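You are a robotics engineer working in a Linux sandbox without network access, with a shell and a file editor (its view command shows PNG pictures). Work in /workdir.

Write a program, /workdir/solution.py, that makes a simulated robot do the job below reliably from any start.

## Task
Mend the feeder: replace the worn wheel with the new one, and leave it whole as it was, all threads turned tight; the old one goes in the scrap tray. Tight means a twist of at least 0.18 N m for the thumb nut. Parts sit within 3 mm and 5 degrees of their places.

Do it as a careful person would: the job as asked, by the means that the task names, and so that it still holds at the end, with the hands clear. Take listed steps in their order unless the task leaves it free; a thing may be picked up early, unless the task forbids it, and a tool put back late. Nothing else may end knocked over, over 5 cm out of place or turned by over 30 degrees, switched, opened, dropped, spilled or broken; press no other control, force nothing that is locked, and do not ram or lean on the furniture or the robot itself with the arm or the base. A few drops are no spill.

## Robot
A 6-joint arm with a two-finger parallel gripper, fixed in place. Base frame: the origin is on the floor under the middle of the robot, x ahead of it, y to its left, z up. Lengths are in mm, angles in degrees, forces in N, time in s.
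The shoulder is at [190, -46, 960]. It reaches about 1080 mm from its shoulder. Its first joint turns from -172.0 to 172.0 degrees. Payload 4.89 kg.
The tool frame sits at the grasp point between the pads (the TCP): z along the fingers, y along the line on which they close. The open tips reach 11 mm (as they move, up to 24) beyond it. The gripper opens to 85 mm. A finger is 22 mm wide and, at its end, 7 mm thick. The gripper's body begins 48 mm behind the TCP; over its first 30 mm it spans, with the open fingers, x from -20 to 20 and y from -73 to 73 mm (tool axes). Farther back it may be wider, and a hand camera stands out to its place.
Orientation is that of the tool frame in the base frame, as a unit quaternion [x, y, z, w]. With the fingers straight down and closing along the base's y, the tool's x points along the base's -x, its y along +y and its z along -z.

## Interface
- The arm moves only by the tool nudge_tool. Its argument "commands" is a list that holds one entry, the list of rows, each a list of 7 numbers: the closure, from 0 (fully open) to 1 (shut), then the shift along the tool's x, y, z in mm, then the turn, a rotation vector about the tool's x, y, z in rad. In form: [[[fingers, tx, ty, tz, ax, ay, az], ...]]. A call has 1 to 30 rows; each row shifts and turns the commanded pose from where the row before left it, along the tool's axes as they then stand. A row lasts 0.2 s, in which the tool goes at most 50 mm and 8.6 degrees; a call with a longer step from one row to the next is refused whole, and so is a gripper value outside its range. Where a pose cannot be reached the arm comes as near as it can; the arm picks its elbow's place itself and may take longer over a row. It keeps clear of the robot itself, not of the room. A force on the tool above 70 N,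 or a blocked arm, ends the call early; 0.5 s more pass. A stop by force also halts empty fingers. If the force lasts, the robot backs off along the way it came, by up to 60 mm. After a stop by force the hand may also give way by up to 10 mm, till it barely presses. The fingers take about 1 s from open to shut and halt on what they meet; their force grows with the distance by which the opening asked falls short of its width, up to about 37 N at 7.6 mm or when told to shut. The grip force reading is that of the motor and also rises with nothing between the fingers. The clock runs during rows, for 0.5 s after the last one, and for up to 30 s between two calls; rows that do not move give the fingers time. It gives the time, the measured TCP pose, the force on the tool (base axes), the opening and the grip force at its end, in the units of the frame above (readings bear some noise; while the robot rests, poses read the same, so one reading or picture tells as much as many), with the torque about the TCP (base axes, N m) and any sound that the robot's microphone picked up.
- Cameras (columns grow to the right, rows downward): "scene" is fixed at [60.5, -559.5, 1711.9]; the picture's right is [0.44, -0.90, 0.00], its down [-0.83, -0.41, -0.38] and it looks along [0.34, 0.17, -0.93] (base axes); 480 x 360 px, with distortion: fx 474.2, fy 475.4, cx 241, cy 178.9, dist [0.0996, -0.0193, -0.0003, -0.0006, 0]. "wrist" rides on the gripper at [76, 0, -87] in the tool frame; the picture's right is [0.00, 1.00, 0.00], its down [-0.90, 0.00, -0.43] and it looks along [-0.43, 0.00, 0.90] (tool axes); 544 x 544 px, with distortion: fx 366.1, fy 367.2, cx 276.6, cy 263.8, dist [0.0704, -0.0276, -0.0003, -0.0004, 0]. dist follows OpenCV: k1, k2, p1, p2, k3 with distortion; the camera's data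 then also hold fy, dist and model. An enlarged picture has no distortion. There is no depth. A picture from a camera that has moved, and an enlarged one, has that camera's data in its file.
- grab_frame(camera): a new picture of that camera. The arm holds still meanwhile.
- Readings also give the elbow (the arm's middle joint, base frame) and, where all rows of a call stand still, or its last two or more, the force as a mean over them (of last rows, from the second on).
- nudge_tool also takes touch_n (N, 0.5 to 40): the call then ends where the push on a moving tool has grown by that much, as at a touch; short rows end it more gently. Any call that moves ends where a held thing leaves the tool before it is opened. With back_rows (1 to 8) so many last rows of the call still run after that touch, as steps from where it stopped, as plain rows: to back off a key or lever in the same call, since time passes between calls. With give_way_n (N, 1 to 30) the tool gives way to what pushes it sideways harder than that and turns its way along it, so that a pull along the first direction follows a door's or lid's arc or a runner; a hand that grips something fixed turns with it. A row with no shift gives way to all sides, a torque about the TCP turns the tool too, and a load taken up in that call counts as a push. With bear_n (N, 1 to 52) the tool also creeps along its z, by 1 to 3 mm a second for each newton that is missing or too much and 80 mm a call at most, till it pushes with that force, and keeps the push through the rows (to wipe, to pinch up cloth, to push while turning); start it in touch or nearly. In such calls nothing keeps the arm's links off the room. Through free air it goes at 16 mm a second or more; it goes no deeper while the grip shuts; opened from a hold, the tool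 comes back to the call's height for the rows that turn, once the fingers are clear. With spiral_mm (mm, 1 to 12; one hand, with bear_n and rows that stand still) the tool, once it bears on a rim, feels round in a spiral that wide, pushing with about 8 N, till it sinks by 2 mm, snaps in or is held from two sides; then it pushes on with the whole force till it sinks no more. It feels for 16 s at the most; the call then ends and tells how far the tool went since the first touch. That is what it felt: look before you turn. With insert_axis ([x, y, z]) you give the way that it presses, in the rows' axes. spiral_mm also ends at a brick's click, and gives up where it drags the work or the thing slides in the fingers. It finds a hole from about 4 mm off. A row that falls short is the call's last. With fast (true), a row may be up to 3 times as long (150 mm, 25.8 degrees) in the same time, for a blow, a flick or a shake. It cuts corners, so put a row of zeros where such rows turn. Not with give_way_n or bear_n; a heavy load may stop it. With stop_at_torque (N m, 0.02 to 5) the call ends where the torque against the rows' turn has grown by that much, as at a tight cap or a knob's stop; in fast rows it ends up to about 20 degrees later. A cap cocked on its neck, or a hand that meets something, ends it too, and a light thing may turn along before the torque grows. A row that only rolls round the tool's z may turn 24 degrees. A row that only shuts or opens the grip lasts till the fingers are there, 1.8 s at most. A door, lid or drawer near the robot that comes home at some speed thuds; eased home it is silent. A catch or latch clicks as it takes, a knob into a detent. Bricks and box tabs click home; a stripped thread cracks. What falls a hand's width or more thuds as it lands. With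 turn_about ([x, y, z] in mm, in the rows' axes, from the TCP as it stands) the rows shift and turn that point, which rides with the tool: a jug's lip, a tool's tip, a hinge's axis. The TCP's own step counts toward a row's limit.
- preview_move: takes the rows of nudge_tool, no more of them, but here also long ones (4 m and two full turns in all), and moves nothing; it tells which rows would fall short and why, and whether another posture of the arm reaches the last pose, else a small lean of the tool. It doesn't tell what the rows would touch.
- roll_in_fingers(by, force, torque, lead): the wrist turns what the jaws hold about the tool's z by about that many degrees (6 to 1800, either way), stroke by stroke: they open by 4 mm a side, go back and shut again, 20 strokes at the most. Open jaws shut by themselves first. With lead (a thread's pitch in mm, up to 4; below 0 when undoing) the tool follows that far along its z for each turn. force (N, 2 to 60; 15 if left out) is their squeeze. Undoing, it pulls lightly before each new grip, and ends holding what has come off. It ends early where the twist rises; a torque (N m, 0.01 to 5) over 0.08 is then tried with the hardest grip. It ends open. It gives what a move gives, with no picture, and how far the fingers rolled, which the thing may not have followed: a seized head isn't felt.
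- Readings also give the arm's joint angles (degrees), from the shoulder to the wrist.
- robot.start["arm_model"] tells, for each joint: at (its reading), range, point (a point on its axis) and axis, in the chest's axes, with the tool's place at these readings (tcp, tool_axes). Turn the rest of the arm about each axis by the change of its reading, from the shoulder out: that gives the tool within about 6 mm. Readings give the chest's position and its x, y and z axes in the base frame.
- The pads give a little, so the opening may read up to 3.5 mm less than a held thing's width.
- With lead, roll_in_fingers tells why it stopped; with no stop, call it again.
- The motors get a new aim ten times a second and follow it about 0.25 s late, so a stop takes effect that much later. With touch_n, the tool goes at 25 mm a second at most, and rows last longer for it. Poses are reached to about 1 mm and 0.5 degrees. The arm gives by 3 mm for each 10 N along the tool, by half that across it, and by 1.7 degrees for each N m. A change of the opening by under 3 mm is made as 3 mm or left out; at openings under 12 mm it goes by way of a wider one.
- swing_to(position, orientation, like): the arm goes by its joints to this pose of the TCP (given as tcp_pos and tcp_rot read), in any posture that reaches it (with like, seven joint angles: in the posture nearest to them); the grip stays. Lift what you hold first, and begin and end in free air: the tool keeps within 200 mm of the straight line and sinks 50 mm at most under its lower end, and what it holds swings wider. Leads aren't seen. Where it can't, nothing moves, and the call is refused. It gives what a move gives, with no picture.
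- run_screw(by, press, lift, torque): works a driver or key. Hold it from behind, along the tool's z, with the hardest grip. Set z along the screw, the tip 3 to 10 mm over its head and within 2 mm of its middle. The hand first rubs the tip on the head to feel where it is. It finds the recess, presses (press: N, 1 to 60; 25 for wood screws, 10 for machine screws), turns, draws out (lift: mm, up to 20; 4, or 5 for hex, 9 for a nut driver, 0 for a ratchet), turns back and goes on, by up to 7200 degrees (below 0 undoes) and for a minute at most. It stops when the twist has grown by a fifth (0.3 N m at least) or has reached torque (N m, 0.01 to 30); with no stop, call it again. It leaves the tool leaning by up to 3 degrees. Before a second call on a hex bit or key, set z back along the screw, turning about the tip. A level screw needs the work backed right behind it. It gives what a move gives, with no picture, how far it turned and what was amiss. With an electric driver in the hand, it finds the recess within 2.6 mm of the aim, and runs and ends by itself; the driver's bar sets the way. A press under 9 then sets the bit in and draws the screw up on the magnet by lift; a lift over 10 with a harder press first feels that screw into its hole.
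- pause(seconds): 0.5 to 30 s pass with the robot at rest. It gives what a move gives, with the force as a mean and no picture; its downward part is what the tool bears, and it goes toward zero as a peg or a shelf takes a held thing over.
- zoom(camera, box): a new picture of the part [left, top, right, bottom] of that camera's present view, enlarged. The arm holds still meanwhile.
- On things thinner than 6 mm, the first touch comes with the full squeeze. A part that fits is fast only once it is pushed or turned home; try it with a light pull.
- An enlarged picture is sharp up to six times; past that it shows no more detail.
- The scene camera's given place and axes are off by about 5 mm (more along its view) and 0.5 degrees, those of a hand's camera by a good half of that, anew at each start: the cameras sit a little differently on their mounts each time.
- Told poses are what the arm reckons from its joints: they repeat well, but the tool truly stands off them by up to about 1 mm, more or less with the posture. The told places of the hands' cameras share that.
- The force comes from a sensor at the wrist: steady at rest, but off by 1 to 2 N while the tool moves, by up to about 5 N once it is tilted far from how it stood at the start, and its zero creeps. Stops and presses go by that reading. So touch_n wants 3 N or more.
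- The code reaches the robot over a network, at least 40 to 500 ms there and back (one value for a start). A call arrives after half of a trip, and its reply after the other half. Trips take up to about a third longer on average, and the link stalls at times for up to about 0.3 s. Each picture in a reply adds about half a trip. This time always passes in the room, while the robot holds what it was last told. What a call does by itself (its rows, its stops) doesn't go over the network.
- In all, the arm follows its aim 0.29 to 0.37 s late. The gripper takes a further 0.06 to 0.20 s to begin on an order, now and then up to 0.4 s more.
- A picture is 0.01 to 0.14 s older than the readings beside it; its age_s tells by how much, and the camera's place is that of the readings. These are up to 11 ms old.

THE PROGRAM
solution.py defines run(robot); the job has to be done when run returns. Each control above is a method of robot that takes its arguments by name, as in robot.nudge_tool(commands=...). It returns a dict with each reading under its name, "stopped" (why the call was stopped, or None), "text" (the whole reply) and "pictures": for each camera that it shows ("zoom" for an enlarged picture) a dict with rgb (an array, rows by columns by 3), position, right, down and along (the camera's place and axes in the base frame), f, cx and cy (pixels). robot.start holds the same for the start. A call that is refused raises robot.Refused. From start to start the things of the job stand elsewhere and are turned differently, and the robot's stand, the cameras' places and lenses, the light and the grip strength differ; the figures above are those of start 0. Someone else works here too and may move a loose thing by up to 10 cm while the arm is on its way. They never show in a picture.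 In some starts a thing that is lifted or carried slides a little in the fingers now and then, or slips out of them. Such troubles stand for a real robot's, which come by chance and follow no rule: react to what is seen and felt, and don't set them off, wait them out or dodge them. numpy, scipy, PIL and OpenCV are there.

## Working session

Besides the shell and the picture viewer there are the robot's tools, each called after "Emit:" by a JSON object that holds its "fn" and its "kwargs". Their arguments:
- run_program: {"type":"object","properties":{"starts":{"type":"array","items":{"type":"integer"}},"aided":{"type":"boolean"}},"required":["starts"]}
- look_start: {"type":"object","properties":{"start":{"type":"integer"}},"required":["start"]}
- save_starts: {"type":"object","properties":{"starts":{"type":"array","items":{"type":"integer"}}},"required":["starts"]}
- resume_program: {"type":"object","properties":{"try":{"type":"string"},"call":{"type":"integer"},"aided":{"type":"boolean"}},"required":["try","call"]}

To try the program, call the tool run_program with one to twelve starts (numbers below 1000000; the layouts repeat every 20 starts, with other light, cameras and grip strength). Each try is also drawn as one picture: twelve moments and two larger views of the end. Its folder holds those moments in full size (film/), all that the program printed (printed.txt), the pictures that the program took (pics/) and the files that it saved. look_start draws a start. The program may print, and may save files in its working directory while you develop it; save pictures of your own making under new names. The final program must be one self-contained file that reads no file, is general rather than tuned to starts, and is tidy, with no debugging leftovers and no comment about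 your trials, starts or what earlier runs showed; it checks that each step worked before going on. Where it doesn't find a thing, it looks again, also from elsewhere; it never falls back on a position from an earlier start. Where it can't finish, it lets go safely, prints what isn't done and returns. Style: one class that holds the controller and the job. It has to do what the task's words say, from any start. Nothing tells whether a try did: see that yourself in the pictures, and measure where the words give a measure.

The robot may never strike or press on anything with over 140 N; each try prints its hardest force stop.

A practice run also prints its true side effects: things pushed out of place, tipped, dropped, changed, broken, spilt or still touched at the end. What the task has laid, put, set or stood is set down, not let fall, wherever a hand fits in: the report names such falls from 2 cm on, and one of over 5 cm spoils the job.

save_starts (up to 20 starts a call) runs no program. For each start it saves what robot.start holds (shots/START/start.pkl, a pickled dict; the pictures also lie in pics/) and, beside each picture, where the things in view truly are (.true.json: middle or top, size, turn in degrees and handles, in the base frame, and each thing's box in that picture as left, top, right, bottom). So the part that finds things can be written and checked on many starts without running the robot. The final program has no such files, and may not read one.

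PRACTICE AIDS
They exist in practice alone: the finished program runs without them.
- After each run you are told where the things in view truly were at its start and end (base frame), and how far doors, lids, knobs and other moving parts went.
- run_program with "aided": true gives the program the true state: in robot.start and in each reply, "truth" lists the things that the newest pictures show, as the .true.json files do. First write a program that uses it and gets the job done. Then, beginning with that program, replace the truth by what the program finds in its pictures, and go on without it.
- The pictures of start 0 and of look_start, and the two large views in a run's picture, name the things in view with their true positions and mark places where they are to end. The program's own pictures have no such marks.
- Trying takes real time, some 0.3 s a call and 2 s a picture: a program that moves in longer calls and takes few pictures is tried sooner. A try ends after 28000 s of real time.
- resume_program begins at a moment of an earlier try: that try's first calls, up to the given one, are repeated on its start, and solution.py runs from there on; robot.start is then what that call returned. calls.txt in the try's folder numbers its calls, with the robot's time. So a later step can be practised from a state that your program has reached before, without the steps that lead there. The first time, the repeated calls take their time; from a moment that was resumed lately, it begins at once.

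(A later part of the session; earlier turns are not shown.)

```bash
cd /workdir; cat src/40_bench.py
```

```text
    # ------------------------------------------------------------------ the bench

    @staticmethod
    def seat_box(part):
        middle = part.side * STUD_OFFSET
        return ((middle - part.length / 2.0, middle + part.length / 2.0), (-part.width / 2.0, part.width / 2.0),
                part.seat + part.height)

    def feeder_boxes(self):
        return FEEDER_BOXES + [self.seat_box(part) for part in self.fitted]

    def over_box(self, points, thing, box, margin=0.0):
        """Whether points lie over one of the boxes of the feeder or the tray."""
        local = ((points - thing.centre) @ self.spin(thing.yaw))[..., :2]
        lows, highs = np.transpose(box[:2])
        return np.all((local >= lows - margin) & (local <= highs + margin), -1)

    def covered_by(self, view, thing, boxes):
        """The pixels of a view that boxes of the feeder or the tray cover, with a margin."""
        foot, wider = np.r_[thing.centre[:2], self.bench], np.array([-3.0, 3.0])
        solids = [self.box(along + wider, across + wider, (0.0, height + 3.0)) for along, across, height in boxes]
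        return self.silhouette(view, [foot + solid @ self.spin(thing.yaw).T for solid in solids])

    def start_map(self):
        """Learns the bench's colour around the feeder and begins the map."""
        view = self.overlook(self.feeder.centre)
        plan = self.plan_view(view, self.stud(0), MAP_REACH, MAP_CELL)
        distance = np.linalg.norm(plan.points - self.stud(0), axis=2)
        red, blue = self.tints(cv2.blur(plan.rgb, (3, 3))[plan.seen & (distance > 90.0) & (distance < 160.0)])
        bluer = blue - red > np.percentile(blue - red, 30)
        self.bench_tints = np.median(red[bluer]), np.median(blue[bluer])
        self.map = Record(points=plan.points, ground=np.full(distance.shape, UNKNOWN), heights={}, inland=None)
        self.chart(view)

    def bench_mask(self, view):
        """The pixels that show bare bench, which is bluer than all else but the cover."""
        red, blue = self.tints(cv2.GaussianBlur(view.rgb, (0, 0), 1.2))
        return ((blue - red > self.bench_tints[1] - self.bench_tints[0] - 0.14) & (blue > self.bench_tints[1] - 0.35)
                & ~ndimage.binary_dilation(self.colour_mask(view.rgb, "blue"), iterations=2))

    def chart(self, view, leave_out=()):
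        """Enters a view into the map. Solids that are left out count as bare bench."""
        bare = self.bench_mask(view) | (self.silhouette(view, leave_out) > 0)
        red = ndimage.binary_dilation(self.colour_mask(view.rgb, "red"), iterations=2)
        self.tray = self.tray_in(view) or self.tray
        if self.tray:
            bare |= red & (self.covered_by(view, self.tray, [TRAY_FLOOR, *TRAY_WALLS]) > 0)
        low = red | self.colour_mask(view.rgb, "blue")
        hidden = self.covered_by(view, self.feeder, self.feeder_boxes()) | (1 - view.clear)
        pixels = self.project(view, self.map.points)
        seen = self.in_picture(view, pixels) & (self.sample(hidden, pixels) == 0)
        seen &= np.linalg.norm(self.map.points - view.place, axis=2) < 1.6 * (view.place[2] - self.bench)
        bare, low = (self.sample(mask.astype(np.float32), pixels) > 0.5 for mask in (bare, low))
        self.map.ground[seen] = np.where(bare, FREE, np.where(low, LOW, UNKNOWN))[seen]
        self.map.heights = {}

    def box_heights(self, thing, boxes):
        return np.max([box[2] * self.over_box(self.map.points, thing, box) for box in boxes], 0)

    def heights(self, margin=0):
        """How high things may stand within margin of each cell of the map. Behind the feeder, a large
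        unknown thing is taken to rise from its edge as steeply as the leaflet does, and far from the feeder
        to be tall throughout; before the feeder, such an area is the floor beyond the bench."""
        if not self.map.heights:
            feeder = self.box_heights(self.feeder, self.feeder_boxes())
            tray = self.box_heights(self.tray, [TRAY_FLOOR, *TRAY_WALLS]) if self.tray else 0.0
            labels, _ = ndimage.label(self.map.ground != UNKNOWN)
            specks = (np.bincount(labels.ravel()) < 1500)[labels]
            unknown = ndimage.grey_opening(((self.map.ground == UNKNOWN) | specks) & (feeder == 0), 2)
            depth = ndimage.distance_transform_edt(unknown) * MAP_CELL
            away = self.map.points - self.stud(0)
            foreign = (depth > 24.0) & (np.linalg.norm(away, axis=2) > OWN_GROUND)
            foreign = ndimage.distance_transform_edt(~foreign) * MAP_CELL < 50.0
            others = np.where(foreign, TALLEST, 2.2 * depth + np.where(depth > 18.0, 10.0, -30.0))
            others = np.minimum(others, 4.0 * away @ self.heading(self.feeder.facing) + 100.0)
            others = np.clip(others, TRAY.height, TALLEST) * (unknown | (self.map.ground == LOW))
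            self.map.heights[0] = np.where(feeder > 0, feeder, np.maximum(others, tray))
            self.map.inland = ndimage.distance_transform_edt(depth < 60.0) * MAP_CELL
        if margin not in self.map.heights:
            self.map.heights[margin] = cv2.dilate(self.map.heights[0], self.disc(2.0 * margin / MAP_CELL))
        return self.map.heights[margin]

    def cells(self, points):
        """The rows and columns of the map's cells under points."""
        index = np.round((points - self.map.points[0, 0])[..., :2] / MAP_CELL).astype(int)
        return tuple(np.moveaxis(np.clip(index, 0, len(self.map.points) - 1), -1, 0)[::-1])

    def headroom(self, place, yaw, lean=0.0, opening=None, margin=6, floor=0.0):
        """By how much the hand and the wrist stay over what stands within margin of them, and over floor.
        With no opening given, the hand is taken as it is now, with its load."""
        if self.map is None:
            return np.inf

        def slab(length, width, z, x=0.0):
            return self.box(x + np.linspace(-length, length, int(length / 3.0) + 2),
                            np.linspace(-width, width, int(width / 3.0) + 2), [z])

        loaded = self.held and opening is None
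        opening = self.now["opening"] if opening is None else opening
        half, tip = opening / 2.0, self.tip_reach(opening)
        fingers = [(11.0, half, tip), (11.0, half + 7.0, tip), (11.0, half + 12.0, tip - 24.0),
                   (14.0, half + 21.0, tip - 35.0), (14.0, half + 31.0, tip - 44.0), (20.0, half + 8.0, tip - 42.0)]
        hand = [self.box(np.linspace(-x, x, 7), (-y, y), [z]) for x, y, z in fingers]
        hand += [slab(14.0, 58.0, tip - 72.0), slab(20.0, 70.0, tip - 90.0), slab(36.0, 26.0, -66.0),
                 slab(22.0, 20.0, -76.0, x=78.0), slab(42.0, 42.0, -120.0), slab(45.0, 45.0, -180.0)]
        if loaded:
            underside = slab(self.held.length / 2.0, self.held.width / 2.0, -self.hold.rise)
            hand.append(self.hold.offset + underside @ self.attitude(0.0, self.hold.lean))
        turn, arm = self.attitude(yaw, lean), self.spin(self.bearing(place))
        wrist, link = -242.0 * turn[:, 2], np.cross(arm[:, 1], turn[:, 2])
        forearm = wrist + 100.0 * link / np.linalg.norm(link) - 65.0 * arm[:, 1]
        points = place + np.vstack([np.vstack(hand) @ turn.T, wrist + slab(55.0, 55.0, -80.0) @ arm.T,
                                    forearm + slab(55.0, 120.0, -80.0) @ arm.T])
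        return np.min(points[:, 2] - self.bench - np.maximum(self.heights(margin)[self.cells(points)], floor))

    def stances(self, point, offset, lean, yaws, opening):
        """The poses in reach that bring a point of the tool frame to a place, with how crowded the
        hand is in each."""
        found = []
        for yaw in yaws:
            yaw = self.unwound(point, yaw)
            place = point - self.attitude(yaw, lean) @ offset
            above = np.r_[place[:2], max(place[2], self.bench + CLEAR_HEIGHT)]
            if self.posture(place, yaw, lean) is not None and self.posture(above, yaw, lean) is not None:
                crowding = sum(weight * np.clip(-1.0 - self.headroom(place, yaw, lean, opening, margin), 0.0, 30.0)
                               for margin, weight in ((0, 4.0), (4, 1.0), (10, 0.3)))
                crowding += sum(50.0 for failed in self.failed_stances if np.linalg.norm(failed.place - place) < 5.0
                                and abs(failed.yaw - yaw) < 20.0 and failed.lean == lean)
                found.append(Record(place=place, yaw=yaw, lean=lean, crowding=crowding))
        return found

    def free_spots(self, part):
        """Places on the bench with room for a part: near the feeder, and away from the bench's edges."""
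        room = ndimage.distance_transform_edt(self.heights() == 0) * MAP_CELL - part.length / 2.0
        away = self.map.points - self.stud(0)
        stretch = np.linalg.norm(self.map.points[..., :2], axis=2) - np.linalg.norm(self.stud(0)[:2])
        score = (np.minimum(room, 36.0) + 0.15 * np.minimum(self.map.inland, 220.0) - 0.25 * np.linalg.norm(away, axis=2)
                 - 0.1 * np.maximum(stretch, 0.0) - 0.15 * np.maximum(-away @ self.heading(self.feeder.facing), 0.0))
        score, room, points = score[::5, ::5], room[::5, ::5], self.map.points[::5, ::5]
        return points[room > 15.0][np.argsort(-score[room > 15.0])]

    # ------------------------------------------------------------------ finding loose things

    def viewpoints(self, last=None):
        """Points to look at, and from what height: where a thing was last, then all round the feeder."""
        if last:
            yield last.centre, CLOSE_HEIGHT
            yield last.centre, SURVEY_HEIGHT
        for behind, aside in ((-110.0, 0.0), (-40.0, 170.0), (70.0, 0.0), (-40.0, -170.0),
                              (90.0, -130.0), (90.0, 130.0), (0.0, 330.0), (-180.0, 200.0), (-180.0, -200.0)):
            yield self.stud(0) + self.spin(self.feeder.facing) @ [behind, aside, 0.0], SURVEY_HEIGHT

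    def tray_in(self, view):
        """The tray, if a view shows all of it. Its near walls add to its patch, so it is placed by the far ones."""
        for patch in self.patches(view, self.colour_mask(view.rgb, "red"), self.bench + TRAY.height):
            excess = np.array([patch.length - TRAY.length, patch.width - TRAY.width, 0.0])
            if -5.0 < excess.min() and excess.max() < 16.0 and self.in_picture(view, patch.pixels).all():
                axes = self.spin(patch.yaw)
                patch.centre += axes @ (np.sign((patch.centre - view.place) @ axes) * excess / 2.0)
                return patch
        return None

    def find_tray(self):
        if not any(self.tray_in(self.overlook(*viewpoint)) for viewpoint in self.viewpoints(self.tray)):
            raise RuntimeError("the scrap tray was not found")

    def in_tray(self, place):
        return self.tray is not None and self.over_box(place, self.tray, TRAY_FLOOR, -6.0)

    def ledges(self):
        """The level faces of the feeder that a part may come to rest on, the highest first."""
        return ([self.seat_box(COVER)] if COVER in self.fitted else []) + [DECK, BASE_PLATE]

    def resting_place(self, view, point, height):
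        """Where a thing seen in the direction of a point is, if it is at a height over what bears it."""
        pixel = self.project(view, point)
        for ledge in self.ledges():
            place = self.meet(view, pixel, (self.bench + ledge[2] + height) * UP)
            if self.over_box(place, self.feeder, ledge):
                return place
        place = self.meet(view, pixel, (self.bench + TRAY_FLOOR[2] + height) * UP)
        return place if self.in_tray(place) else self.meet(view, pixel, (self.bench + height) * UP)

    def has_colour(self, view, points, colour):
        """Whether most of these points have a colour in a view, or are too bright to tell."""
        rgb = np.median(self.sample(view.rgb, self.project(view, points[None]))[0], 0)
        red, blue = np.array(self.tints(rgb)) - self.bench_tints
        if blue - red > 0.4:
            return colour == "blue"
        if rgb.max() > 240.0:
            return colour != "blue"
        if blue > -0.5 and red < 0.55:
            return colour == "grey"
        return colour == ("brass" if red + 0.1 * blue < 0.28 else "brown")

    def faces_in(self, view, part, near, radius, least_share, least_score=0.35):
        """Fits of a part's top face in the directions within radius of a point, the best first. The face
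        is taken to lie level unless a tilt fits clearly better. The nuts mirror what is near them, so
        their colour counts only where the fit is in doubt."""
        outline, starts, fits = self.outline(part), [], []
        if part is not COVER:
            starts = self.likely_places(view, [(outline, 0.0)], near, radius, least_score)[:8]
        for plate in self.blue_plates(view, near[2]) if part is COVER else []:
            if np.linalg.norm(plate.centre - near) < radius + 30.0:
                level = [(outline, plate.yaw + turn) for turn in range(-4, 5)]
                starts += self.likely_places(view, level, plate.centre, 10.0)[:1]
                starts += [self.fit_silhouette(view, plate, tilt)
                           for tilt in ((0.0, 0.0), (0.0, 35.0), (0.0, -35.0), (45.0, 0.0), (-45.0, 0.0))]
        for start in starts:
            level, free = self.fit_face(view, *start[:3], depth_slack=0.3), self.fit_face(view, *start, tilt_slack=2.0)
            fit = free if free.share > level.share + 0.12 else level
            face = fit.centre + 0.75 * outline.points[outline.group > 0] @ fit.turn[:, :2].T
            if fit.least_share > least_share and fit.turn[2, 2] > (0.25 if part is COVER else 0.85):
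                if (part in NUTS and fit.least_share > 0.7) or self.has_colour(view, face, part.colour):
                    fits.append(fit)
        return sorted(fits, key=lambda fit: -fit.share)

    def face_place(self, view, part, fit):
        """Where a fitted top face is, or None if it cannot be there. What a ring rests on tells its height
        better than its size in the picture does."""
        if part is COVER:
            return fit.centre if 2.0 < fit.centre[2] - self.bench < 135.0 else None
        place = self.resting_place(view, fit.centre, part.height + part.face / 2.0 * np.linalg.norm(fit.turn[:2, 2]))
        above = fit.centre[2] - place[2]
        if abs(above) < 0.05 * np.linalg.norm(place - view.place):
            return place
        return fit.centre if 0.0 < above < 25.0 else None

    def upright_in(self, view, part, near, radius, least_share=0.5):
        """Finds of a part that stands within radius of a point, the best first. A find's centre is the middle
        of an upright part's top, else of its widest stretch; rise is that centre's height over the ground."""
        for fit in self.faces_in(view, part, near, radius, least_share, 0.6):
            centre = self.face_place(view, part, fit)
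            if centre is not None:
                yield Record(pose=UPRIGHT, centre=centre, rise=part.height, yaw=fit.yaw, normal=fit.turn[:, 2])

    def inverted_in(self, view, nut, near, radius):
        rise = (nut.height - nut.collar) / 2.0
        for top, _, _ in self.likely_places(view, [(self.inverted_outline(view, nut, near), 0.0)], near, radius, 0.66):
            fit = self.fit_face(view, top, self.inverted_outline(view, nut, top), 0.0, depth_slack=0.3)
            top = self.face_place(view, nut, fit)
            if fit.share > 0.6 and top is not None:
                yield Record(pose=INVERTED, centre=top + (rise - nut.height) * UP, rise=rise, yaw=0.0, normal=UP)

    def lying_in(self, view, part, near, radius, pitches=(0.0,)):
        is_nut, pose, rise = part in NUTS, ASKEW if any(pitches) else LYING, part.face / 2.0
        near = self.resting_place(view, near, rise)
        outlines = [(self.lying_outline(view, part, near, yaw, pitch, knurled=is_nut), yaw)
                    for pitch in pitches for yaw in np.arange(0.0, 360.0, 6.0 if pose == LYING else 9.0)
                    if is_nut or yaw < 180.0]
        least_score = (0.45 if is_nut else 0.66) + 0.05 * (pose == ASKEW)
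        for centre, outline, yaw in self.likely_places(view, outlines, near, radius, least_score)[:4]:
            fit = self.fit_face(view, centre, self.lying_outline(view, part, centre, yaw, outline.pitch), yaw,
                                depth_slack=0.01)
            body = fit.centre + 0.5 * fit.outline.points @ fit.turn[:, :2].T
            if fit.share > 0.6 and (is_nut or self.has_colour(view, body, part.colour)):
                yield Record(pose=pose, centre=fit.centre, rise=rise, yaw=fit.yaw, normal=UP)

    def is_another(self, part, place):
        """Whether a place is taken by another part that looks much like this one."""
        alike = [other for other in (*NUTS, WORN_WHEEL, NEW_WHEEL)
                 if other is not part and abs(other.width - part.width) < 3.0]
        taken = [self.stud(other.side) if other in self.fitted else self.last_seen[other.name].centre
                 for other in alike if other in self.fitted or other.name in self.last_seen]
        return any(np.linalg.norm((other - place)[:2]) < 8.0 for other in taken)

    def poses_in(self, view, part, near, radius, least_share=0.5):
        """Finds of a part in any of the poses in which it rests on level ground."""
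        return chain(self.inverted_in(view, part, near, radius) if part in NUTS else [],
                     self.upright_in(view, part, near, radius, least_share),
                     self.lying_in(view, part, near, radius) if part is not COVER else [])

    def inspect(self, part, near, radius):
        """Looks closely for a part near a point."""
        view = self.look_closely(near, radius + 0.7 * part.length)
        askew = self.lying_in(view, part, near, radius, (-60.0, -35.0, 35.0, 60.0)) if part is not COVER else []
        return next((found for found in chain(self.poses_in(view, part, near, radius), askew)
                     if not self.is_another(part, found.centre)), None)

    def specks(self, view):
        """The middles of the small things that a view shows on the bench and in the tray."""
        known = self.bench_mask(view) | self.colour_mask(view.rgb, "red") | self.colour_mask(view.rgb, "blue")
        things = (~known).astype(np.uint8)
        scale = view.focal[0] / (view.place[2] - self.bench)

        def wider_than(width):
            return cv2.morphologyEx(things, cv2.MORPH_OPEN, self.disc(width * scale))

        things &= 1 - cv2.dilate(wider_than(44.0), np.ones((3, 3)))
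        things &= 1 - self.covered_by(view, self.feeder, self.feeder_boxes())
        return [patch.centre for patch in self.patches(view, wider_than(6.0) > 0, self.bench + 10.0)
                if 11.0 < patch.length < 60.0]

    def sightings(self, view, part):
        """Places in a view where a part's top may be: those that look like it, then other small things."""
        last = self.last_seen[part.name].centre if part.name in self.last_seen else self.stud(0)
        below = np.r_[view.tcp[:2], self.bench + part.height]
        fits = self.faces_in(view, part, below, view.place[2] - self.bench, 0.4)
        likely = [place for place in (self.face_place(view, part, fit) for fit in fits) if place is not None]
        taken = [seen.centre for name, seen in self.last_seen.items() if name != part.name]
        if part is COVER:
            likely, specks = likely[:1], [plate.centre for plate in self.blue_plates(view, below[2])]
        else:
            specks = self.specks(view)
        others = [self.resting_place(view, speck, part.height) for speck in specks
                  if all(np.linalg.norm((speck - place)[:2]) > 14.0 for place in taken + likely)]
        return [place for places in (likely, others)
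                for place in sorted(places, key=lambda place: np.linalg.norm((place - last)[:2]))
                if not self.is_another(part, place)
                and (self.heights()[self.cells(place)] < 60.0 or self.over_box(place, self.feeder, DECK, 20.0))]

    def sightings_on_feeder(self, part):
        """Places on the feeder where a part may have come to rest."""
        self.overlook(self.stud(0) + 60.0 * self.heading(self.feeder.facing), CLOSE_HEIGHT + 30.0)
        places = []
        for ledge in self.ledges():
            near = self.stud(0, ledge[2] + part.height)
            view = self.look_closely(near, 85.0)
            places += [found.centre for found in self.poses_in(view, part, near, 75.0, 0.4)][:3]
        return [place for place in places if not self.is_another(part, place)]

    def all_sightings(self, part):
        for count, (point, height) in enumerate(self.viewpoints(self.last_seen.get(part.name))):
            yield from self.sightings(self.overlook(point, height), part)[:4]
            if count == 1:
                yield from self.sightings_on_feeder(part)[:4]

    def solid_around(self, part, found):
        """A convex solid that holds a found part, with a margin."""
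        outline, on_edge = self.outline(part), found.pose in (LYING, ASKEW)
        rim = (outline.points + (6.0 if on_edge else 3.0) * outline.normals) @ self.spin(found.yaw)[:, :2].T
        foot = found.centre - found.rise * UP + rim - (rim @ found.normal)[:, None] * found.normal
        return np.vstack([foot, foot + (part.width if on_edge else part.height) * UP])

    def find(self, part):
        """Finds a loose part, and leaves the hand over it. A place that showed nothing is looked at again
        from other sides, in case the feeder hid it."""
        in_vain = []
        for place in self.all_sightings(part):
            looks = sum(np.linalg.norm((place - other)[:2]) < 10.0 for other in in_vain)
            if looks > 2:
                continue
            view = self.overlook(place, max(CLOSE_HEIGHT, place[2] - self.bench + 110.0), (0.0, -110.0, 110.0)[looks])
            found = self.inspect(part, place, 18.0)
            if found:
                if part is COVER and part.name in self.last_seen:
                    found.yaw += 180.0 * round((self.last_seen[part.name].yaw - found.yaw) / 180.0)
                self.last_seen[part.name] = found
                self.chart(view, [self.solid_around(part, found)])
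                return found
            in_vain.append(place)
        raise RuntimeError(f"the {part.name} was not found")

    def on_its_seat(self, part, rise=0.0):
        """Looks, from two sides if need be, whether a part sits in the feeder that far over its seat."""
        top = self.stud(part.side, part.seat + part.height + rise)
        for turn in (0.0, -40.0):
            self.travel(np.r_[top[:2], max(top[2] + 70.0, self.bench + CLEAR_HEIGHT)], self.feeder.facing + turn)
            view = self.look_closely(top, 6.0 + 0.7 * part.length)
            if any(np.linalg.norm(fit.centre - top) < 2.0 and fit.turn[2, 2] > np.cos(np.radians(4.0))
                   for fit in self.faces_in(view, part, top, 6.0, 0.15 if part is COVER else 0.3)):
                return True
        return False
```

```bash
cd /workdir; cat src/50_handling.py
```

```text
    # ------------------------------------------------------------------ taking and putting

    def reach_down(self, place, short=3.0):
        """Brings the open fingers down around a part. They may stop so much short, on what lies beside it."""
        self.centre_on(place, within=0.8)
        if not self.move(place, step=4.0, touch_n=5.0):
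            if self.hand_place()[2] > place[2] + short:
                raise InterruptedError("the fingers met something on their way down")
            self.move(self.hand_place() + 1.5 * UP)
            return
        for _ in range(2):
            if np.linalg.norm(place - self.hand_place()) > 1.1 and not self.now["stopped"]:
                self.move(place, step=2.0, touch_n=5.0)

    def squeeze(self, part, width, firmly=True):
        self.open_to(0.0 if firmly else width - 3.5)
        if not -5.0 < self.now["opening"] - width < 2.0 or self.now["finger_force"] < 5.0:
            raise InterruptedError(f"the fingers did not close on the {part.name}")

    def note_hold(self, part, centre, **details):
        """Notes how a part sits in the fingers. offset: where its centre is in the tool frame; lean, pose, rise:
        at what lean of the hand it is to be set down, how it will then rest and how high that centre will be;
        flip: by how much its yaw differs from the hand's; settled: whether all that is known for sure."""
        offset = self.hand_turn().T @ (centre - self.hand_place()) * [1.0, 0.0, 1.0]
        usual = dict(lean=self.hand_angles()[1], pose=UPRIGHT, rise=part.height, flip=0.0, settled=True)
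        self.held, self.hold = part, Record(offset=offset, width=self.now["opening"], **{**usual, **details})

    def check_hold(self):
        """Looks how the held part sits in the fingers now. Gives how far it has slid, or None where
        it is not made out."""
        part, hold, outline = self.held, self.hold, self.outline(self.held)
        view = self.look_closely(self.hand_place() + self.hand_turn() @ (hold.offset + 3.0 * UP), 8.0 + 0.6 * part.length)
        top, best = view.tcp + view.tool @ hold.offset, None
        starts = self.likely_places(view, [(outline, self.hand_angles()[0])], top, 10.0)[:2]
        for start, tilt in [(top, 0.0)] + [(start[0], tilt) for tilt in (0.0, -12.0, 12.0) for start in starts]:
            def pose(changes):
                return start + view.tool @ changes[:3], view.tool @ self.attitude(0.0, hold.lean + tilt + changes[3]).T

            fit = self.fit_outline(view, outline, pose, [3.0, 0.7, 3.0, 8.0])
            if fit.share > (best.share + 0.05 if best else 0.55):
                best, lean = fit, hold.lean + tilt + fit.changes[3]
            if best and best.share > 0.8:
                break
        if best is None:
            return None
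        slid = np.linalg.norm(best.centre - top) + 0.3 * abs(lean - hold.lean)
        hold.offset, hold.lean, hold.settled = view.tool.T @ (best.centre - view.tcp), lean, True
        return slid

    def grips(self, part, found, lean, aside, turns, width):
        """The stances for taking a loose part across a width, with the hand turned against it by one of
        turns, and the part that far aside of the fingers' middle. The finger tips stay clear of the ground."""
        corner = (11.0 - aside * np.sign(lean)) * np.sin(np.radians(abs(lean)))
        depth = min(TIP_REACH - part.grip if found.pose == UPRIGHT else 4.0,
                    (found.rise - 1.6 - corner) / np.cos(np.radians(lean)))
        offset = np.array([aside, 0.0, self.tip_reach(width) - depth])
        centre = found.centre + (width != part.width) * part.collar / 2.0 * self.heading(found.yaw)
        stances = self.stances(centre, offset, lean, found.yaw + np.array(turns), width + 11.0)
        for stance in stances:
            ahead, sideways, _ = np.degrees(np.arcsin(np.clip(found.normal @ self.spin(stance.yaw), -1.0, 1.0)))
            stance.width, stance.centre, stance.depth, stance.level_lean = width, centre, depth, lean + ahead
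            liked = found.yaw if found.pose in (LYING, ASKEW) or part is COVER else self.feeder.facing
            stance.cost = (stance.crowding + 0.2 * abs(stance.level_lean) + 0.2 * abs(sideways)
                           + 0.01 * abs(stance.yaw - self.unwound(centre, liked)))
        return stances

    def best_stance(self, part, found):
        """The pose from which to take a loose part: upright and at its middle, where reach and room allow."""
        is_round = found.pose in (UPRIGHT, INVERTED) and part is not COVER
        ways = [(np.arange(0.0, 360.0, 15.0) if is_round else (0.0, 180.0), part.width)]
        ways += [((90.0, 270.0), part.height)] * (found.pose == LYING)
        poses = list(product((0.0, -6.0, 6.0), (0.0, 10.0, 18.0, 26.0, -15.0)))
        if part is COVER and found.normal[2] > 0.995:
            poses += [(aside, 0.0) for aside in (-20.0, 20.0, -36.0, 36.0)]
        choices = []
        for aside, lean in poses:
            for way in ways:
                choices += [(stance.cost + 6.0 * bool(lean or aside) + 0.1 * abs(aside), stance)
                            for stance in self.grips(part, found, lean, aside, *way)]
            if choices and min(cost for cost, _ in choices) < 6.0:
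                break
        if not choices:
            raise RuntimeError(f"the {part.name} is out of reach")
        return min(choices, key=lambda choice: choice[0])[1]

    def turning_stance(self, part, found):
        """A pose from which leaning the hand right over turns a part a quarter turn toward upright, or None."""
        stances = []
        if found.pose == INVERTED:
            stances = self.grips(part, found, TURNING_LEAN, 5.5, np.arange(0.0, 360.0, 15.0), part.width)
        elif found.pose == LYING:
            stances = self.grips(part, found, TURNING_LEAN, -2.0 if part in NUTS else 0.0,
                                 (0.0,) if part in NUTS else (0.0, 180.0), part.width)
        return min((stance for stance in stances if stance.crowding < 5.0), key=lambda stance: stance.cost, default=None)

    def draw_out(self, part, found):
        """Draws a part that is hemmed in toward the open, with the shut finger tips on its top."""
        top = found.centre + {UPRIGHT: 0.0, INVERTED: part.height - found.rise}.get(found.pose, found.rise) * UP
        burden, rim = ndimage.gaussian_filter(np.minimum(self.heights(), 80.0), 6.0), self.solid_around(part, found)
        yaws = found.yaw + np.arange(0.0, 360.0, 180.0 if found.pose == LYING else 20.0)
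        way = min(((0.4 * part.width + 18.0) * self.heading(yaw) for yaw in yaws),
                  key=lambda way: sum(burden[self.cells(rim + share * way)].sum() for share in (0.3, 0.6, 1.0)))
        stances = [stance for lean in (0.0, 15.0)
                   for stance in self.stances(top, TIP_REACH * UP, lean, np.arange(0.0, 360.0, 30.0), 0.0)]
        if stances:
            stance = min(stances, key=lambda stance: stance.crowding + 0.1 * stance.lean)
            self.open_to(0.0)
            self.travel(stance.place + 25.0 * UP, stance.yaw, stance.lean)
            if not self.move(stance.place - 4.0 * UP, step=3.0, touch_n=3.0):
                self.move(self.hand_place() + way, step=1.5, bear_n=4.0)
            self.move_to_height(self.hand_place()[2] + 15.0, step=5.0)

    def grasp(self, part, found, stance):
        """Takes hold of a loose part that has just been found, and lifts it a little. A part that the
        fingers do not get around is drawn out instead."""
        hemmed_in = (stance.crowding > 30.0, False, found.pose != LYING)[self.missed_grips % 3]
        self.missed_grips += 1
        if hemmed_in and found.centre[2] < self.bench + DECK[2]:
            self.draw_out(part, found)
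            raise InterruptedError(f"the {part.name} had to be drawn into the open")
        self.failed_stances.append(stance)
        self.open_to(stance.width + 11.0)
        self.travel(stance.place + 30.0 * UP, stance.yaw, stance.lean)
        near = None
        if found.pose == UPRIGHT:
            view = self.look_closely(found.centre, 8.0 + 0.7 * part.length)
            near = next(self.upright_in(view, part, found.centre, 8.0, 0.4), None)
        shift = near.centre - found.centre if near else np.zeros(3)
        if np.linalg.norm(shift) > 14.0:
            raise InterruptedError(f"the {part.name} is not where it was seen")
        if near and part is COVER:
            self.move(self.hand_place(), stance.yaw + (near.yaw - stance.yaw + 90.0) % 180.0 - 90.0)
        self.reach_down(stance.place + shift, max(3.0, stance.depth - 4.0))
        self.squeeze(part, stance.width)
        self.failed_stances.pop()
        self.missed_grips = 0
        self.note_hold(part, stance.centre + shift, pose=LYING if found.pose == ASKEW else found.pose, rise=found.rise,
                       lean=stance.level_lean, flip=90.0 * (round((found.yaw - stance.yaw) / 90.0) % 4),
                       settled=near is not None and near.normal[2] > 0.995)
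        self.move_to_height(self.hand_place()[2] + 22.0, step=8.0)

    def stand_up(self, part):
        """Finds a loose part and sees to it that it stands upright. A part that has no room to be turned
        is first moved to a spot that has."""
        for _ in range(6):
            found = self.find(part)
            if found.pose == UPRIGHT:
                return found
            stance = self.turning_stance(part, found)
            self.grasp(part, found, stance or self.best_stance(part, found))
            if stance:
                self.hold.lean, self.hold.flip = TURNED_LEAN, 0.0
                self.hold.pose, self.hold.rise = ((LYING, part.face / 2.0) if found.pose == INVERTED
                                                  else (UPRIGHT, (part.height + part.collar) / 2.0))
            self.park()
        raise InterruptedError(f"the {part.name} is still {found.pose}")

    def pick_up(self, part):
        found = self.stand_up(part)
        self.grasp(part, found, self.best_stance(part, found))
        self.check_hold()

    def yaw_at_seat(self, part):
        """The hand's yaw for a part in the feeder: the cover is taken across its width, and the fingers
        fit beside the wheel only along the feeder."""
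        return self.unwound(self.stud(0), self.feeder.facing - (90.0 if part is COVER else 0.0))

    def set_fitted(self, part, fitted):
        self.fitted = [other for other in self.fitted if other is not part] + [part] * fitted
        self.map.heights = {}

    def take_off(self, part):
        """Takes a part off its stud or off the shaft."""
        top = self.stud(part.side, part.seat + part.height)
        if part in NUTS:
            self.unscrew(part)
        else:
            self.open_to(part.width + part.play)
            self.travel(top + (part.grip + 32.0) * UP, self.yaw_at_seat(part))
            self.reach_down(top + part.grip * UP)
            self.squeeze(part, part.width)
            self.note_hold(part, top)
        self.set_fitted(part, False)
        if not self.move_to_height(self.bench + STUD_TOP + part.height + part.grip + 8.0, step=4.0, touch_n=40.0):
            self.move_to_height(top[2] + part.grip, step=2.0, touch_n=20.0)
            self.open_to(part.width + part.play)
            self.set_fitted(part, True)
            raise InterruptedError(f"the {part.name} sticks")
        self.check_hold()
        self.chart(self.look())

    def fetch(self, part):
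        """Gets a part into the hand, from wherever it is."""
        if self.held and not (self.held is part and self.hold.settled):
            self.park()
        if not self.held:
            (self.take_off if part in self.fitted else self.pick_up)(part)

    def stance_over(self, spot):
        """The best pose for setting the held part down on a spot, or None. A part that will not be upright
        needs room to be turned from there."""
        part, hold, centre = self.held, self.hold, spot + self.hold.rise * UP
        if part is COVER:
            yaws = self.yaw_at_seat(part) + np.array([-30.0, 0.0, 30.0, 60.0, 90.0])
        else:
            yaws = self.bearing(spot) + np.arange(-150.0, 151.0, 45.0 if hold.settled else 20.0)
        stances = self.stances(centre, hold.offset, hold.lean, yaws, hold.width + 11.0)
        for stance in stances:
            if hold.pose != UPRIGHT:
                found = Record(pose=hold.pose, centre=centre, rise=hold.rise, yaw=stance.yaw + hold.flip, normal=UP)
                stance.crowding += 0.0 if stance.crowding > 5.0 or self.turning_stance(part, found) else 20.0
        return min(stances, key=lambda stance: stance.crowding + 0.01 * abs(stance.yaw - self.hand_angles()[0]),
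                   default=None)

    def set_down(self, stance):
        """Lowers the held part until it stands, and lets go."""
        part = self.held
        if self.hand_place()[2] > stance.place[2] + 30.0:
            self.move_to_height(stance.place[2] + 24.0, step=12.0)
        touched = not self.move_to_height(stance.place[2] - 12.0, step=1.8, touch_n=4.0)
        if not touched or self.hand_place()[2] > stance.place[2] + (7.0 if self.hold.settled else 14.0):
            self.failed_stances.append(stance)
            self.move_to_height(stance.place[2] + 30.0, step=8.0)
            raise InterruptedError(f"the {part.name} did not come to stand where it should")
        self.last_seen[part.name] = Record(centre=self.hand_place() + self.hand_turn() @ self.hold.offset,
                                           yaw=stance.yaw + self.hold.flip)
        self.open_to(self.hold.width + 11.0)
        self.move_to_height(self.hand_place()[2] + 25.0, step=8.0)

    def parking_spot(self):
        """A free spot for the held part, well within the reach of an upright hand, and the pose there."""
        for spot in self.free_spots(self.held)[:600]:
            farther = spot + 20.0 * (UP + self.heading(self.bearing(spot)))
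            stance = self.posture(farther, self.bearing(spot)) is not None and self.stance_over(spot)
            if stance and stance.crowding < 5.0:
                return spot, stance
        raise InterruptedError(f"no free spot was found for the {self.held.name}")

    def park(self):
        """Stands the held part on a free spot of the bench."""
        part = self.held
        for _ in range(4):
            spot, stance = self.parking_spot()
            self.travel(stance.place + 24.0 * UP, stance.yaw, stance.lean)
            plan = self.plan_view(self.look(), spot, part.length / 2.0 + 4.0, 1.0)
            if not (self.colour_mask(plan.rgb, "red") & plan.seen).sum() > 150:
                self.set_down(stance)
                self.overlook(spot, CLOSE_HEIGHT)
                return
            self.overlook(spot, CLOSE_HEIGHT)
        raise InterruptedError(f"the spots chosen for the {part.name} were taken")

    def put_on(self, part):
        """Slips the held part onto its stud or the shaft as far as it goes, and lets go."""
        axis, yaw = self.stud(part.side), self.yaw_at_seat(part)
        if part is COVER and self.posture(self.feeder.centre, self.unwound(axis, yaw - self.hold.flip)) is not None:
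            yaw = self.unwound(axis, yaw - self.hold.flip)
        entry = self.bench + (SHAFT_TOP if part.seat < COVER.seat else STUD_TOP)
        home = self.bench + part.seat + (THREAD_LENGTH if part in NUTS else 0.0)
        for count in range(4):
            aside, _, deep = self.hold.offset
            square = self.hold.settled and abs(self.hold.lean) < 6.0
            if not square or abs(aside) > 4.0 or not -2.5 < deep - part.grip < 5.5:
                self.park()
                raise InterruptedError(f"the {part.name} needed a better grip")
            place = np.r_[axis[:2], entry + 6.0 + part.height] - self.attitude(yaw, self.hold.lean) @ self.hold.offset
            (self.move if count else self.travel)(place, yaw, self.hold.lean)
            if (self.check_hold() or 0.0) < 0.6:
                break
        underside = self.hold.offset - part.height * self.attitude(0.0, self.hold.lean)[2]

        def gap():
            return (self.hand_place() + self.hand_turn() @ underside)[2] - home

        self.centre_on(axis, 0.3, underside)
        for _ in range(4):
            self.move_to_height(self.hand_place()[2] - gap() - 2.5, step=1.5, touch_n=5.0)
            if gap() < 1.5:
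                break
            self.send([np.zeros(6)] * 5, bear_n=8.0, spiral_mm=3.0)
        else:
            self.move_to_height(place[2], step=4.0)
            self.park()
            raise InterruptedError(f"the {part.name} did not go on")
        self.last_seen[part.name] = Record(centre=axis, yaw=yaw + self.hold.flip)
        self.open_to(part.width + part.play)
        self.set_fitted(part, True)

    # ------------------------------------------------------------------ the thumb nuts

    def wind_up(self, nut, way):
        """Brings the open fingers around a nut, with the wrist wound back for a full stroke: way is 1
        to tighten, -1 to undo and 0 for the middle of the wrist's range."""
        rise = np.clip(self.turns_undone[nut.name] * THREAD_PITCH, 0.0, THREAD_LENGTH)
        place = self.stud(nut.side, nut.seat + nut.height + rise + nut.grip)
        yaw = self.posture(place, self.feeder.facing)[0] + way * STROKE_ROWS * ROLL_PER_ROW / 2.0
        self.open_to(nut.width + nut.play)
        if np.linalg.norm(place - self.hand_place()) > 8.0:
            self.travel(place + 20.0 * UP, self.hand_angles()[0])
        if abs(self.hand_angles()[1]) > 0.7:
            self.move(self.hand_place(), lean=0.0)
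        back = self.hand_angles()[0] - yaw
        rows = int(abs(back) / ROLL_PER_ROW) + 1
        self.roll(back / rows, rows)
        self.reach_down(place)

    def unscrew(self, nut):
        """Turns a nut until a light pull lifts it off its thread, and keeps hold of it."""
        for _ in range(12):
            self.wind_up(nut, -1)
            self.squeeze(nut, nut.width)
            self.roll(-ROLL_PER_ROW, STROKE_ROWS)
            self.turns_undone[nut.name] += STROKE_ROWS * ROLL_PER_ROW / 360.0
            if self.turns_undone[nut.name] * THREAD_PITCH > THREAD_LENGTH - 0.5:
                top = self.stud(nut.side, nut.seat + nut.height + THREAD_LENGTH)
                lifted = self.hand_place()[2] + 8.0
                if self.move_to_height(lifted, step=0.7, touch_n=7.0):
                    self.turns_undone[nut.name] = THREAD_LENGTH / THREAD_PITCH
                    self.note_hold(nut, top + 8.0 * UP)
                    return
        raise InterruptedError(f"the {nut.name} did not come off")

    def run_down(self, nut):
        """Turns a nut down its thread in a light grip until it meets the cover. If it binds early, it
        is backed off and started again."""
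        for _ in range(14):
            self.wind_up(nut, 1)
            self.squeeze(nut, nut.width, firmly=False)
            self.move_to_height(self.hand_place()[2] - 1.0)
            start = self.hand_angles()[0]
            bound = not self.roll(ROLL_PER_ROW, STROKE_ROWS, stop_at_torque=0.1)
            turned = start - self.hand_angles()[0]
            self.turns_undone[nut.name] -= turned / 360.0
            if bound and self.turns_undone[nut.name] < 1.5:
                return
            if bound:
                self.roll(-turned / STROKE_ROWS, STROKE_ROWS)
                self.turns_undone[nut.name] += turned / 360.0
        raise InterruptedError(f"the {nut.name} did not run down")

    def tighten(self, nut):
        """Draws a nut up, then turns it on by small steps until the wrist reads a twist well over
        what counts as tight. Gives that twist."""
        if self.turns_undone[nut.name] > 0.0:
            self.run_down(nut)
        self.wind_up(nut, 0)
        self.now = self.robot.roll_in_fingers(by=720.0, force=20.0, torque=DRAW_UP, lead=THREAD_PITCH)
        self.aim = self.hand_turn()
        self.turns_undone[nut.name] = 0.0
        self.wind_up(nut, 0)
        idle = []
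        for _ in range(4):
            self.rest(1)
            idle.append(self.now["moment"][2])
        self.squeeze(nut, nut.width)
        for _ in range(30):
            self.roll(1.2)
            twist = self.now["moment"][2] - np.mean(idle)
            if twist > TIGHT + 0.07:
                self.open_to(nut.width + nut.play)
                return twist
        raise InterruptedError(f"the {nut.name} did not come tight")
```

```bash
cd /workdir; cat src/60_job.py; cat dev_tail.py d_full.py d_toss.py; cat lg.py off.py
```

```text
    # ------------------------------------------------------------------ the job

    def attempt(self, step, *parts, tries=12):
        """Runs a step, again if something came in between."""
        for _ in range(tries):
            try:
                return step(*parts)
            except (InterruptedError, self.robot.Refused) as trouble:
                print(f"Trying again: {trouble}.")
                last = trouble
                self.draw_back()
        raise RuntimeError(last)

    def draw_back(self):
        """Unless the hand carries a part, opens it and lifts it out of whatever it was at."""
        try:
            if not self.held:
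                self.open_to(max(self.now["opening"] + 5.0, 28.0))
                self.move_to_height(max(self.hand_place()[2], self.bench + CLEAR_HEIGHT), step=12.0)
        except InterruptedError as trouble:
            print(f"While drawing back: {trouble}.")

    def survey(self):
        """Measures the feeder, maps the bench and makes sure that the tray and the new wheel are there."""
        self.map = None
        self.locate_feeder()
        self.measure_feeder()
        self.open_to(FULL_OPENING)
        self.start_map()
        for viewpoint in list(self.viewpoints())[:4]:
            self.overlook(*viewpoint)
        if self.tray is None:
            self.find_tray()
        self.find(NEW_WHEEL)

    def look_for_fall_back(self, part):
        """A part that left the fingers over the feeder may have dropped onto its seat."""
        if not self.held and part not in self.fitted and part.name in self.last_seen:
            if np.linalg.norm((self.last_seen[part.name].centre - self.stud(part.side))[:2]) < 25.0:
                self.set_fitted(part, self.on_its_seat(part, THREAD_LENGTH if part in NUTS else 0.0))

    def put_aside(self, part):
        self.look_for_fall_back(part)
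        if not self.held and part not in self.fitted:
            found = self.stand_up(part)
            spine = np.linspace(-0.5, 0.5, 5)[:, None] * (part.length - part.width) * self.heading(found.yaw)
            if not self.heights(part.width / 2.0 + 12.0)[self.cells(found.centre + spine)].any():
                self.overlook(found.centre, CLOSE_HEIGHT)
                return
        self.fetch(part)
        self.park()

    def scrap(self, part):
        self.look_for_fall_back(part)
        for _ in range(4):
            if not self.held:
                self.find_tray()
                if part not in self.fitted and self.in_tray(self.find(part).centre):
                    return
            self.fetch(part)
            spot = np.r_[self.tray.centre[:2], self.bench + TRAY_FLOOR[2]]
            stance = self.stance_over(spot)
            if stance is None:
                raise RuntimeError("the scrap tray is out of reach")
            self.travel(stance.place + 32.0 * UP, stance.yaw, stance.lean)
            plan = self.plan_view(self.look(), spot, 32.0, 1.0)
            if self.colour_mask(plan.rgb, "red")[plan.seen].mean() > 0.8:
                self.set_down(stance)
            else:
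                self.find_tray()
        raise InterruptedError(f"the {part.name} did not get into the tray")

    def refit(self, part):
        self.look_for_fall_back(part)
        if part not in self.fitted:
            self.fetch(part)
            self.put_on(part)
        if part in NUTS:
            print(f"The {part.name} is drawn up with {self.tighten(part):.2f} N m.")
        self.move_to_height(self.bench + CLEAR_HEIGHT, step=10.0)
        if not self.on_its_seat(part):
            self.set_fitted(part, part in NUTS)
            raise InterruptedError(f"the {part.name} does not sit on its seat")

    def mend(self):
        steps = [("look the work over", self.survey)]
        steps += [(f"take off the {part.name}", self.put_aside, part) for part in (*NUTS, COVER, BUSH)]
        steps += [("put the worn wheel in the scrap tray", self.scrap, WORN_WHEEL)]
        steps += [(f"fit the {part.name}", self.refit, part) for part in (NEW_WHEEL, BUSH, COVER, *NUTS)]
        try:
            while steps:
                self.attempt(*steps[0][1:])
                steps.pop(0)
            print("The feeder is mended.")
        except RuntimeError as trouble:
            print(f"Giving up: {trouble}. Not done: {'; '.join(step[0] for step in steps)}.")
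        self.leave()

    def leave(self):
        """Stands down what the hand still holds and lifts the hand clear."""
        try:
            if self.held:
                self.attempt(lambda: self.held and self.park(), tries=3)
            self.draw_back()
            if self.feeder:
                self.overlook(self.stud(0) - 60.0 * self.heading(self.feeder.facing))
        except (RuntimeError, InterruptedError) as trouble:
            print(f"The hand could not be cleared: {trouble}.")


def run(robot):
    FeederRepair(robot).mend()


import pickle, time, os, traceback, copy
np.set_printoptions(suppress=True, precision=2, linewidth=200)
class Tap:
    """development only: logs calls and saves replies with pictures"""
    def __init__(s, robot):
        s.r=robot; s.start=robot.start; s.Refused=robot.Refused; s.n=0; s.log=open('log.txt','w'); pickle.dump(robot.start,open('start.pkl','wb')); s.last=robot.start
    def note(s,*a): s.log.write('   # '+' '.join(str(x) for x in a).replace('array','').replace('np.float64','').replace('(','').replace(')','')+'\n'); s.log.flush()
    def __getattr__(s, name):
        def f(**kw):
            import sys
            fr=sys._getframe(1); names=[]
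            while fr and len(names)<7:
                if fr.f_code.co_name not in ('send','follow','<genexpr>','move','run','<module>','attempt','<lambda>','wrapped','mend','fetch'): names.append(fr.f_code.co_name)
                if fr.f_code.co_name=='run': break
                fr=fr.f_back
            l=getattr(s.r,name)(**kw); s.n+=1
            if 'time_s' in l: s.last={k:v for k,v in l.items() if k not in ('pictures','truth','heard')}
            ret=l
            if 'time_s' not in l: l={**{k:s.last[k] for k in ('time_s','tcp_pos','tcp_rot','force','moment','opening','finger_force','joint angles')},**{k:v for k,v in l.items() if k in('pictures','truth','stopped','heard')}}
            tag='<'.join(names[:4])
            if l.get('pictures'):
                l2=dict(l); l2['tag']=tag; l2['state']=s.state()
                pickle.dump(l2,open(f'v{s.n:03d}.pkl','wb'))
                cv2.imwrite(f'v{s.n:03d}.jpg',list(l['pictures'].values())[0]['rgb'][...,::-1])
                s.truth=l.get('truth')
            extra={k:v for k,v in l.items() if k not in ('stopped','text','time_s','tcp_pos','tcp_rot','force','moment','opening','finger_force','joint angles','elbow','chest position','chest axes','truth','pictures','mean force') and not k.startswith(('joints allow','stopped','hardest press'))}
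            if any('leant' in k for k in extra): import builtins; builtins.print('   LEANT',s.n,[k for k in extra if 'leant' in k])
            o={k:v for k,v in kw.items() if k not in('commands','camera','box')}
            if not tag.startswith('rest<look'):
                s.log.write(f"{s.n} t{l['time_s']} {name[:4]} {tag} p{l['tcp_pos']} j7={l['joint angles'][6]} F{l['force']} Mz{l['moment'][2]} o{l['opening']}/{l['finger_force']:.0f} {o or ''} {(l['stopped'] or '')[:60]} {extra or ''}\n"); s.log.flush()
            if 'heard' in l: print('   [heard]', l['heard'], s.n, l['time_s'], tag)
            return ret
        return f

def tapped(robot):
    tap=Tap(robot); j=FeederRepair(tap)
    tap.state=lambda: dict(mount=j.mount_error.copy(), bench=j.bench, feeder=None if j.feeder is None else dict(vars(j.feeder)), tints=j.bench_tints,
        held=j.held and j.held.name, hold=j.hold and dict(vars(j.hold)), fitted=[p.name for p in j.fitted], ground=j.map and j.map.ground.astype(np.uint8),
        tray=j.tray and (j.tray.centre,j.tray.yaw), last={k:(v.centre,v.yaw) for k,v in j.last_seen.items()})
    def wrap(name, show):
        g=getattr(j,name)
        def wrapped(*a,**k):
            r=g(*a,**k); tap.note(name,show(r,*a)); return r
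        setattr(j,name,wrapped)
    wrap('measure_feeder',lambda r: (j.feeder.centre,round(j.feeder.yaw,2),j.mount_error[:3],np.degrees(j.mount_error[3:])))
    wrap('note_hold',lambda r,p,*a: (p.name,j.hold.offset,round(j.hold.lean,2)))
    wrap('check_hold',lambda r: (j.held.name,r and round(r,2),j.hold.offset,round(j.hold.lean,2)))
    wrap('inspect',lambda r,p,near,*a: (p.name,near,r and (r.centre-near,r.pose,round(r.yaw),round(np.degrees(np.arccos(min(1,r.normal[2])))))))
    wrap('on_its_seat',lambda r,p,*a: (p.name,r))
    wrap('best_stance',lambda r,p,*a: (p.name,r.place,round(r.yaw),r.lean,round(r.crowding,1)))
    wrap('grasp',lambda r,p,f,s: (p.name,f.pose,s.place,round(s.yaw),s.lean,round(s.crowding,1)))
    wrap('sightings_on_feeder',lambda r,p: (p.name,r))
    wrap('sightings',lambda r,v,p: (p.name,r))
    wrap('draw_out',lambda r,p,f: (p.name,f.pose,f.centre))
    wrap('draw_back',lambda r: '')
    return tap,j
def run(robot):
    tap,j=tapped(robot)
    try: j.mend()
    except Exception: print(traceback.format_exc()[-1500:])
def run(robot):
    import sys, random, builtins
    tap,j=tapped(robot)
    rnd=random.Random(int(abs(sum(robot.start['tcp_pos']))*100)+SEED)
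    out=open('toss.txt','w')
    def say(*a): out.write(' '.join(str(x) for x in a)+'\n'); out.flush()
    globals()['print']=lambda *a: say('     ',tap.n,*[str(x)[:90] for x in a])
    def loc(c): return np.round(np.r_[((np.array(c)-j.stud(0))@j.spin(j.feeder.yaw))]).astype(int)
    look=j.look; pend={}
    def l(*a):
        v=look(*a)
        if pend:
            part=pend['p']; key={'cover':'feeder cover'}.get(part.name,part.name.replace('left ','').replace('right ',''))
            ts=[t for t in tap.truth or [] if t['name']==key and 'centre' in t and not j.is_another(part,np.array(t['centre']))]
            if ts: pend.clear(); say('   landed',*[(str(loc(t['centre'])),t['tilt']) for t in ts])
        return v
    j.look=l
    def toss(part):
        j.fetch(part)
        for _ in range(50):
            spot=j.stud(0)+j.spin(j.feeder.yaw)@[rnd.uniform(-140,140),rnd.uniform(-40,85),0]
            yaw=j.unwound(spot,j.feeder.facing-(90 if part is COVER else 0)+rnd.uniform(-40,40)); lean=rnd.choice(LEANS(part))
            place=spot+rnd.uniform(45,100)*UP
            place[2]+=max(0,8-j.headroom(place,yaw,lean,margin=10))
            if place[2]<j.bench+150 and j.posture(place,yaw,lean) is not None: break
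        j.travel(place,yaw,lean)
        j.last_seen[part.name]=Record(centre=j.hand_place(),yaw=yaw+j.hold.flip)
        j.open_to(part.width+10); j.draw_back(); pend['p']=part
        say('TOSS',part.name,loc(place),lean,'call',tap.n)
    res=[]
    try:
        j.attempt(j.survey)
        for part,n in PLAN(rnd):
            k=0
            try:
                if part is NEW_WHEEL: j.attempt(j.scrap,WORN_WHEEL)
                for k in range(n):
                    j.attempt(toss,part)
                    j.attempt(lambda: (j.look_for_fall_back(part),j.fetch(part))); say('   in hand at',tap.n)
                j.attempt(j.put_aside,part)
                if n: res.append(f'{part.name} {n}/{n}')
            except RuntimeError as e: res.append(f'{part.name} FAILED at toss {k+1}: {str(e)[:60]} {tap.n}'); say('FAILED',e)
    except Exception: builtins.print(traceback.format_exc()[-1200:])
    builtins.print('; '.join(res))
SEED=2
LEANS=lambda p: (0,) if p is COVER else (0,-35)
PLAN=lambda rnd:[(NUTS[0],1),(NUTS[1],1),(COVER,6),(BUSH,2),(NEW_WHEEL,2)]
import sys,re
# lg.py RUN a b : compact log
r,a,b=sys.argv[1],int(sys.argv[2]),int(sys.argv[3]); n=0
for l in open(f'runs/{r}/log.txt'):
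    if l[0].isdigit(): n=int(l.split()[0])
    if a<=n<=b:
        if l[0].isdigit():
            if re.search(r' (grab|zoom) |overlook|draw_back',l) and len(sys.argv)<5: continue
            l=re.sub(r' t[\d.]+ nudg| Mz\S+|\{\'touch_n.*?\}|the force on the tool.*|\{\'stops.*','',l)
        elif 'draw_back' in l: continue
        print(re.sub(r'\s+',' ',l)[:165])
import pickle, glob, sys, numpy as np, cv2, importlib, types
np.set_printoptions(suppress=True, precision=2, linewidth=200)
src=''.join(open(f).read() for f in sorted(glob.glob('/workdir/src/*.py')))
S=types.ModuleType('S'); exec(compile(src,'S','exec'),S.__dict__)
from types import SimpleNamespace as R
def job(run):
    st=pickle.load(open(f'{run}/start.pkl','rb'))
    return S.FeederRepair(R(start=st))
def view(j,f,state=True):
    l=pickle.load(open(f,'rb')); j.now=l
    n,p=list(l['pictures'].items())[0]
    if state and l.get('state'):
        s=l['state']; j.mount_error=s['mount']; j.bench=s['bench']; j.feeder=None if s['feeder'] is None else R(**s['feeder'])
        if 'tints' in s:
            P={p.name:p for p in (*S.NUTS,S.COVER,S.BUSH,S.WORN_WHEEL,S.NEW_WHEEL)}
            j.bench_tints=s['tints']; j.held=P.get(s['held']); j.hold=s['hold'] and R(**s['hold']); j.fitted=[P[k] for k in s['fitted']]
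            j.last_seen={k:R(centre=c,yaw=y) for k,(c,y) in s['last'].items()}
            t=s.get('tray') or s['last'].get('scrap tray'); j.tray=t and R(centre=t[0],yaw=t[1]); j.last_seen.pop('scrap tray',None)
            if s['ground'] is not None:
                N=len(s['ground']); st=(np.arange(N)-N//2)*2.; j.map=R(points=j.stud(0)+np.stack([*np.meshgrid(st,st),np.zeros((N,N))],-1),ground=s['ground'].astype(int),heights={},inland=None)
    v=j.as_view(p,n!='scene')
    if n=='wrist': v.clear-=j.silhouette(v,[v.tcp+so@v.tool.T for so in j.hand_solids()])
    v.tag=l['tag']; v.truth=l.get('truth'); v.file=f
    return v
def draw(j,v,fits,k=3,box=None):
    im=cv2.resize(np.clip(v.rgb[...,::-1],0,255).astype(np.uint8),None,fx=k,fy=k,interpolation=cv2.INTER_CUBIC)
    for f in fits:
        for p in f.rim_pixels: cv2.circle(im,tuple(int(round(x)) for x in (p+.5)*k-.5),1,(0,255,0),-1)
    if box is not None:
        a,b,c,d=[max(0,int(x*k)) for x in box]; im=im[b:d,a:c]
    return im

def showmap(j,marks=()):
    h=j.heights(); im=cv2.applyColorMap(np.clip(h*255/280+40*(h>0),0,255).astype(np.uint8),cv2.COLORMAP_JET); im[h==0]=(90,90,90)
    for m in marks:
        r,c=j.cells(np.array(m,float)); cv2.circle(im,(int(c),int(r)),6,(255,255,255),1)
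    return cv2.resize(im[::-1].copy(),(481,481),interpolation=cv2.INTER_NEAREST)
```

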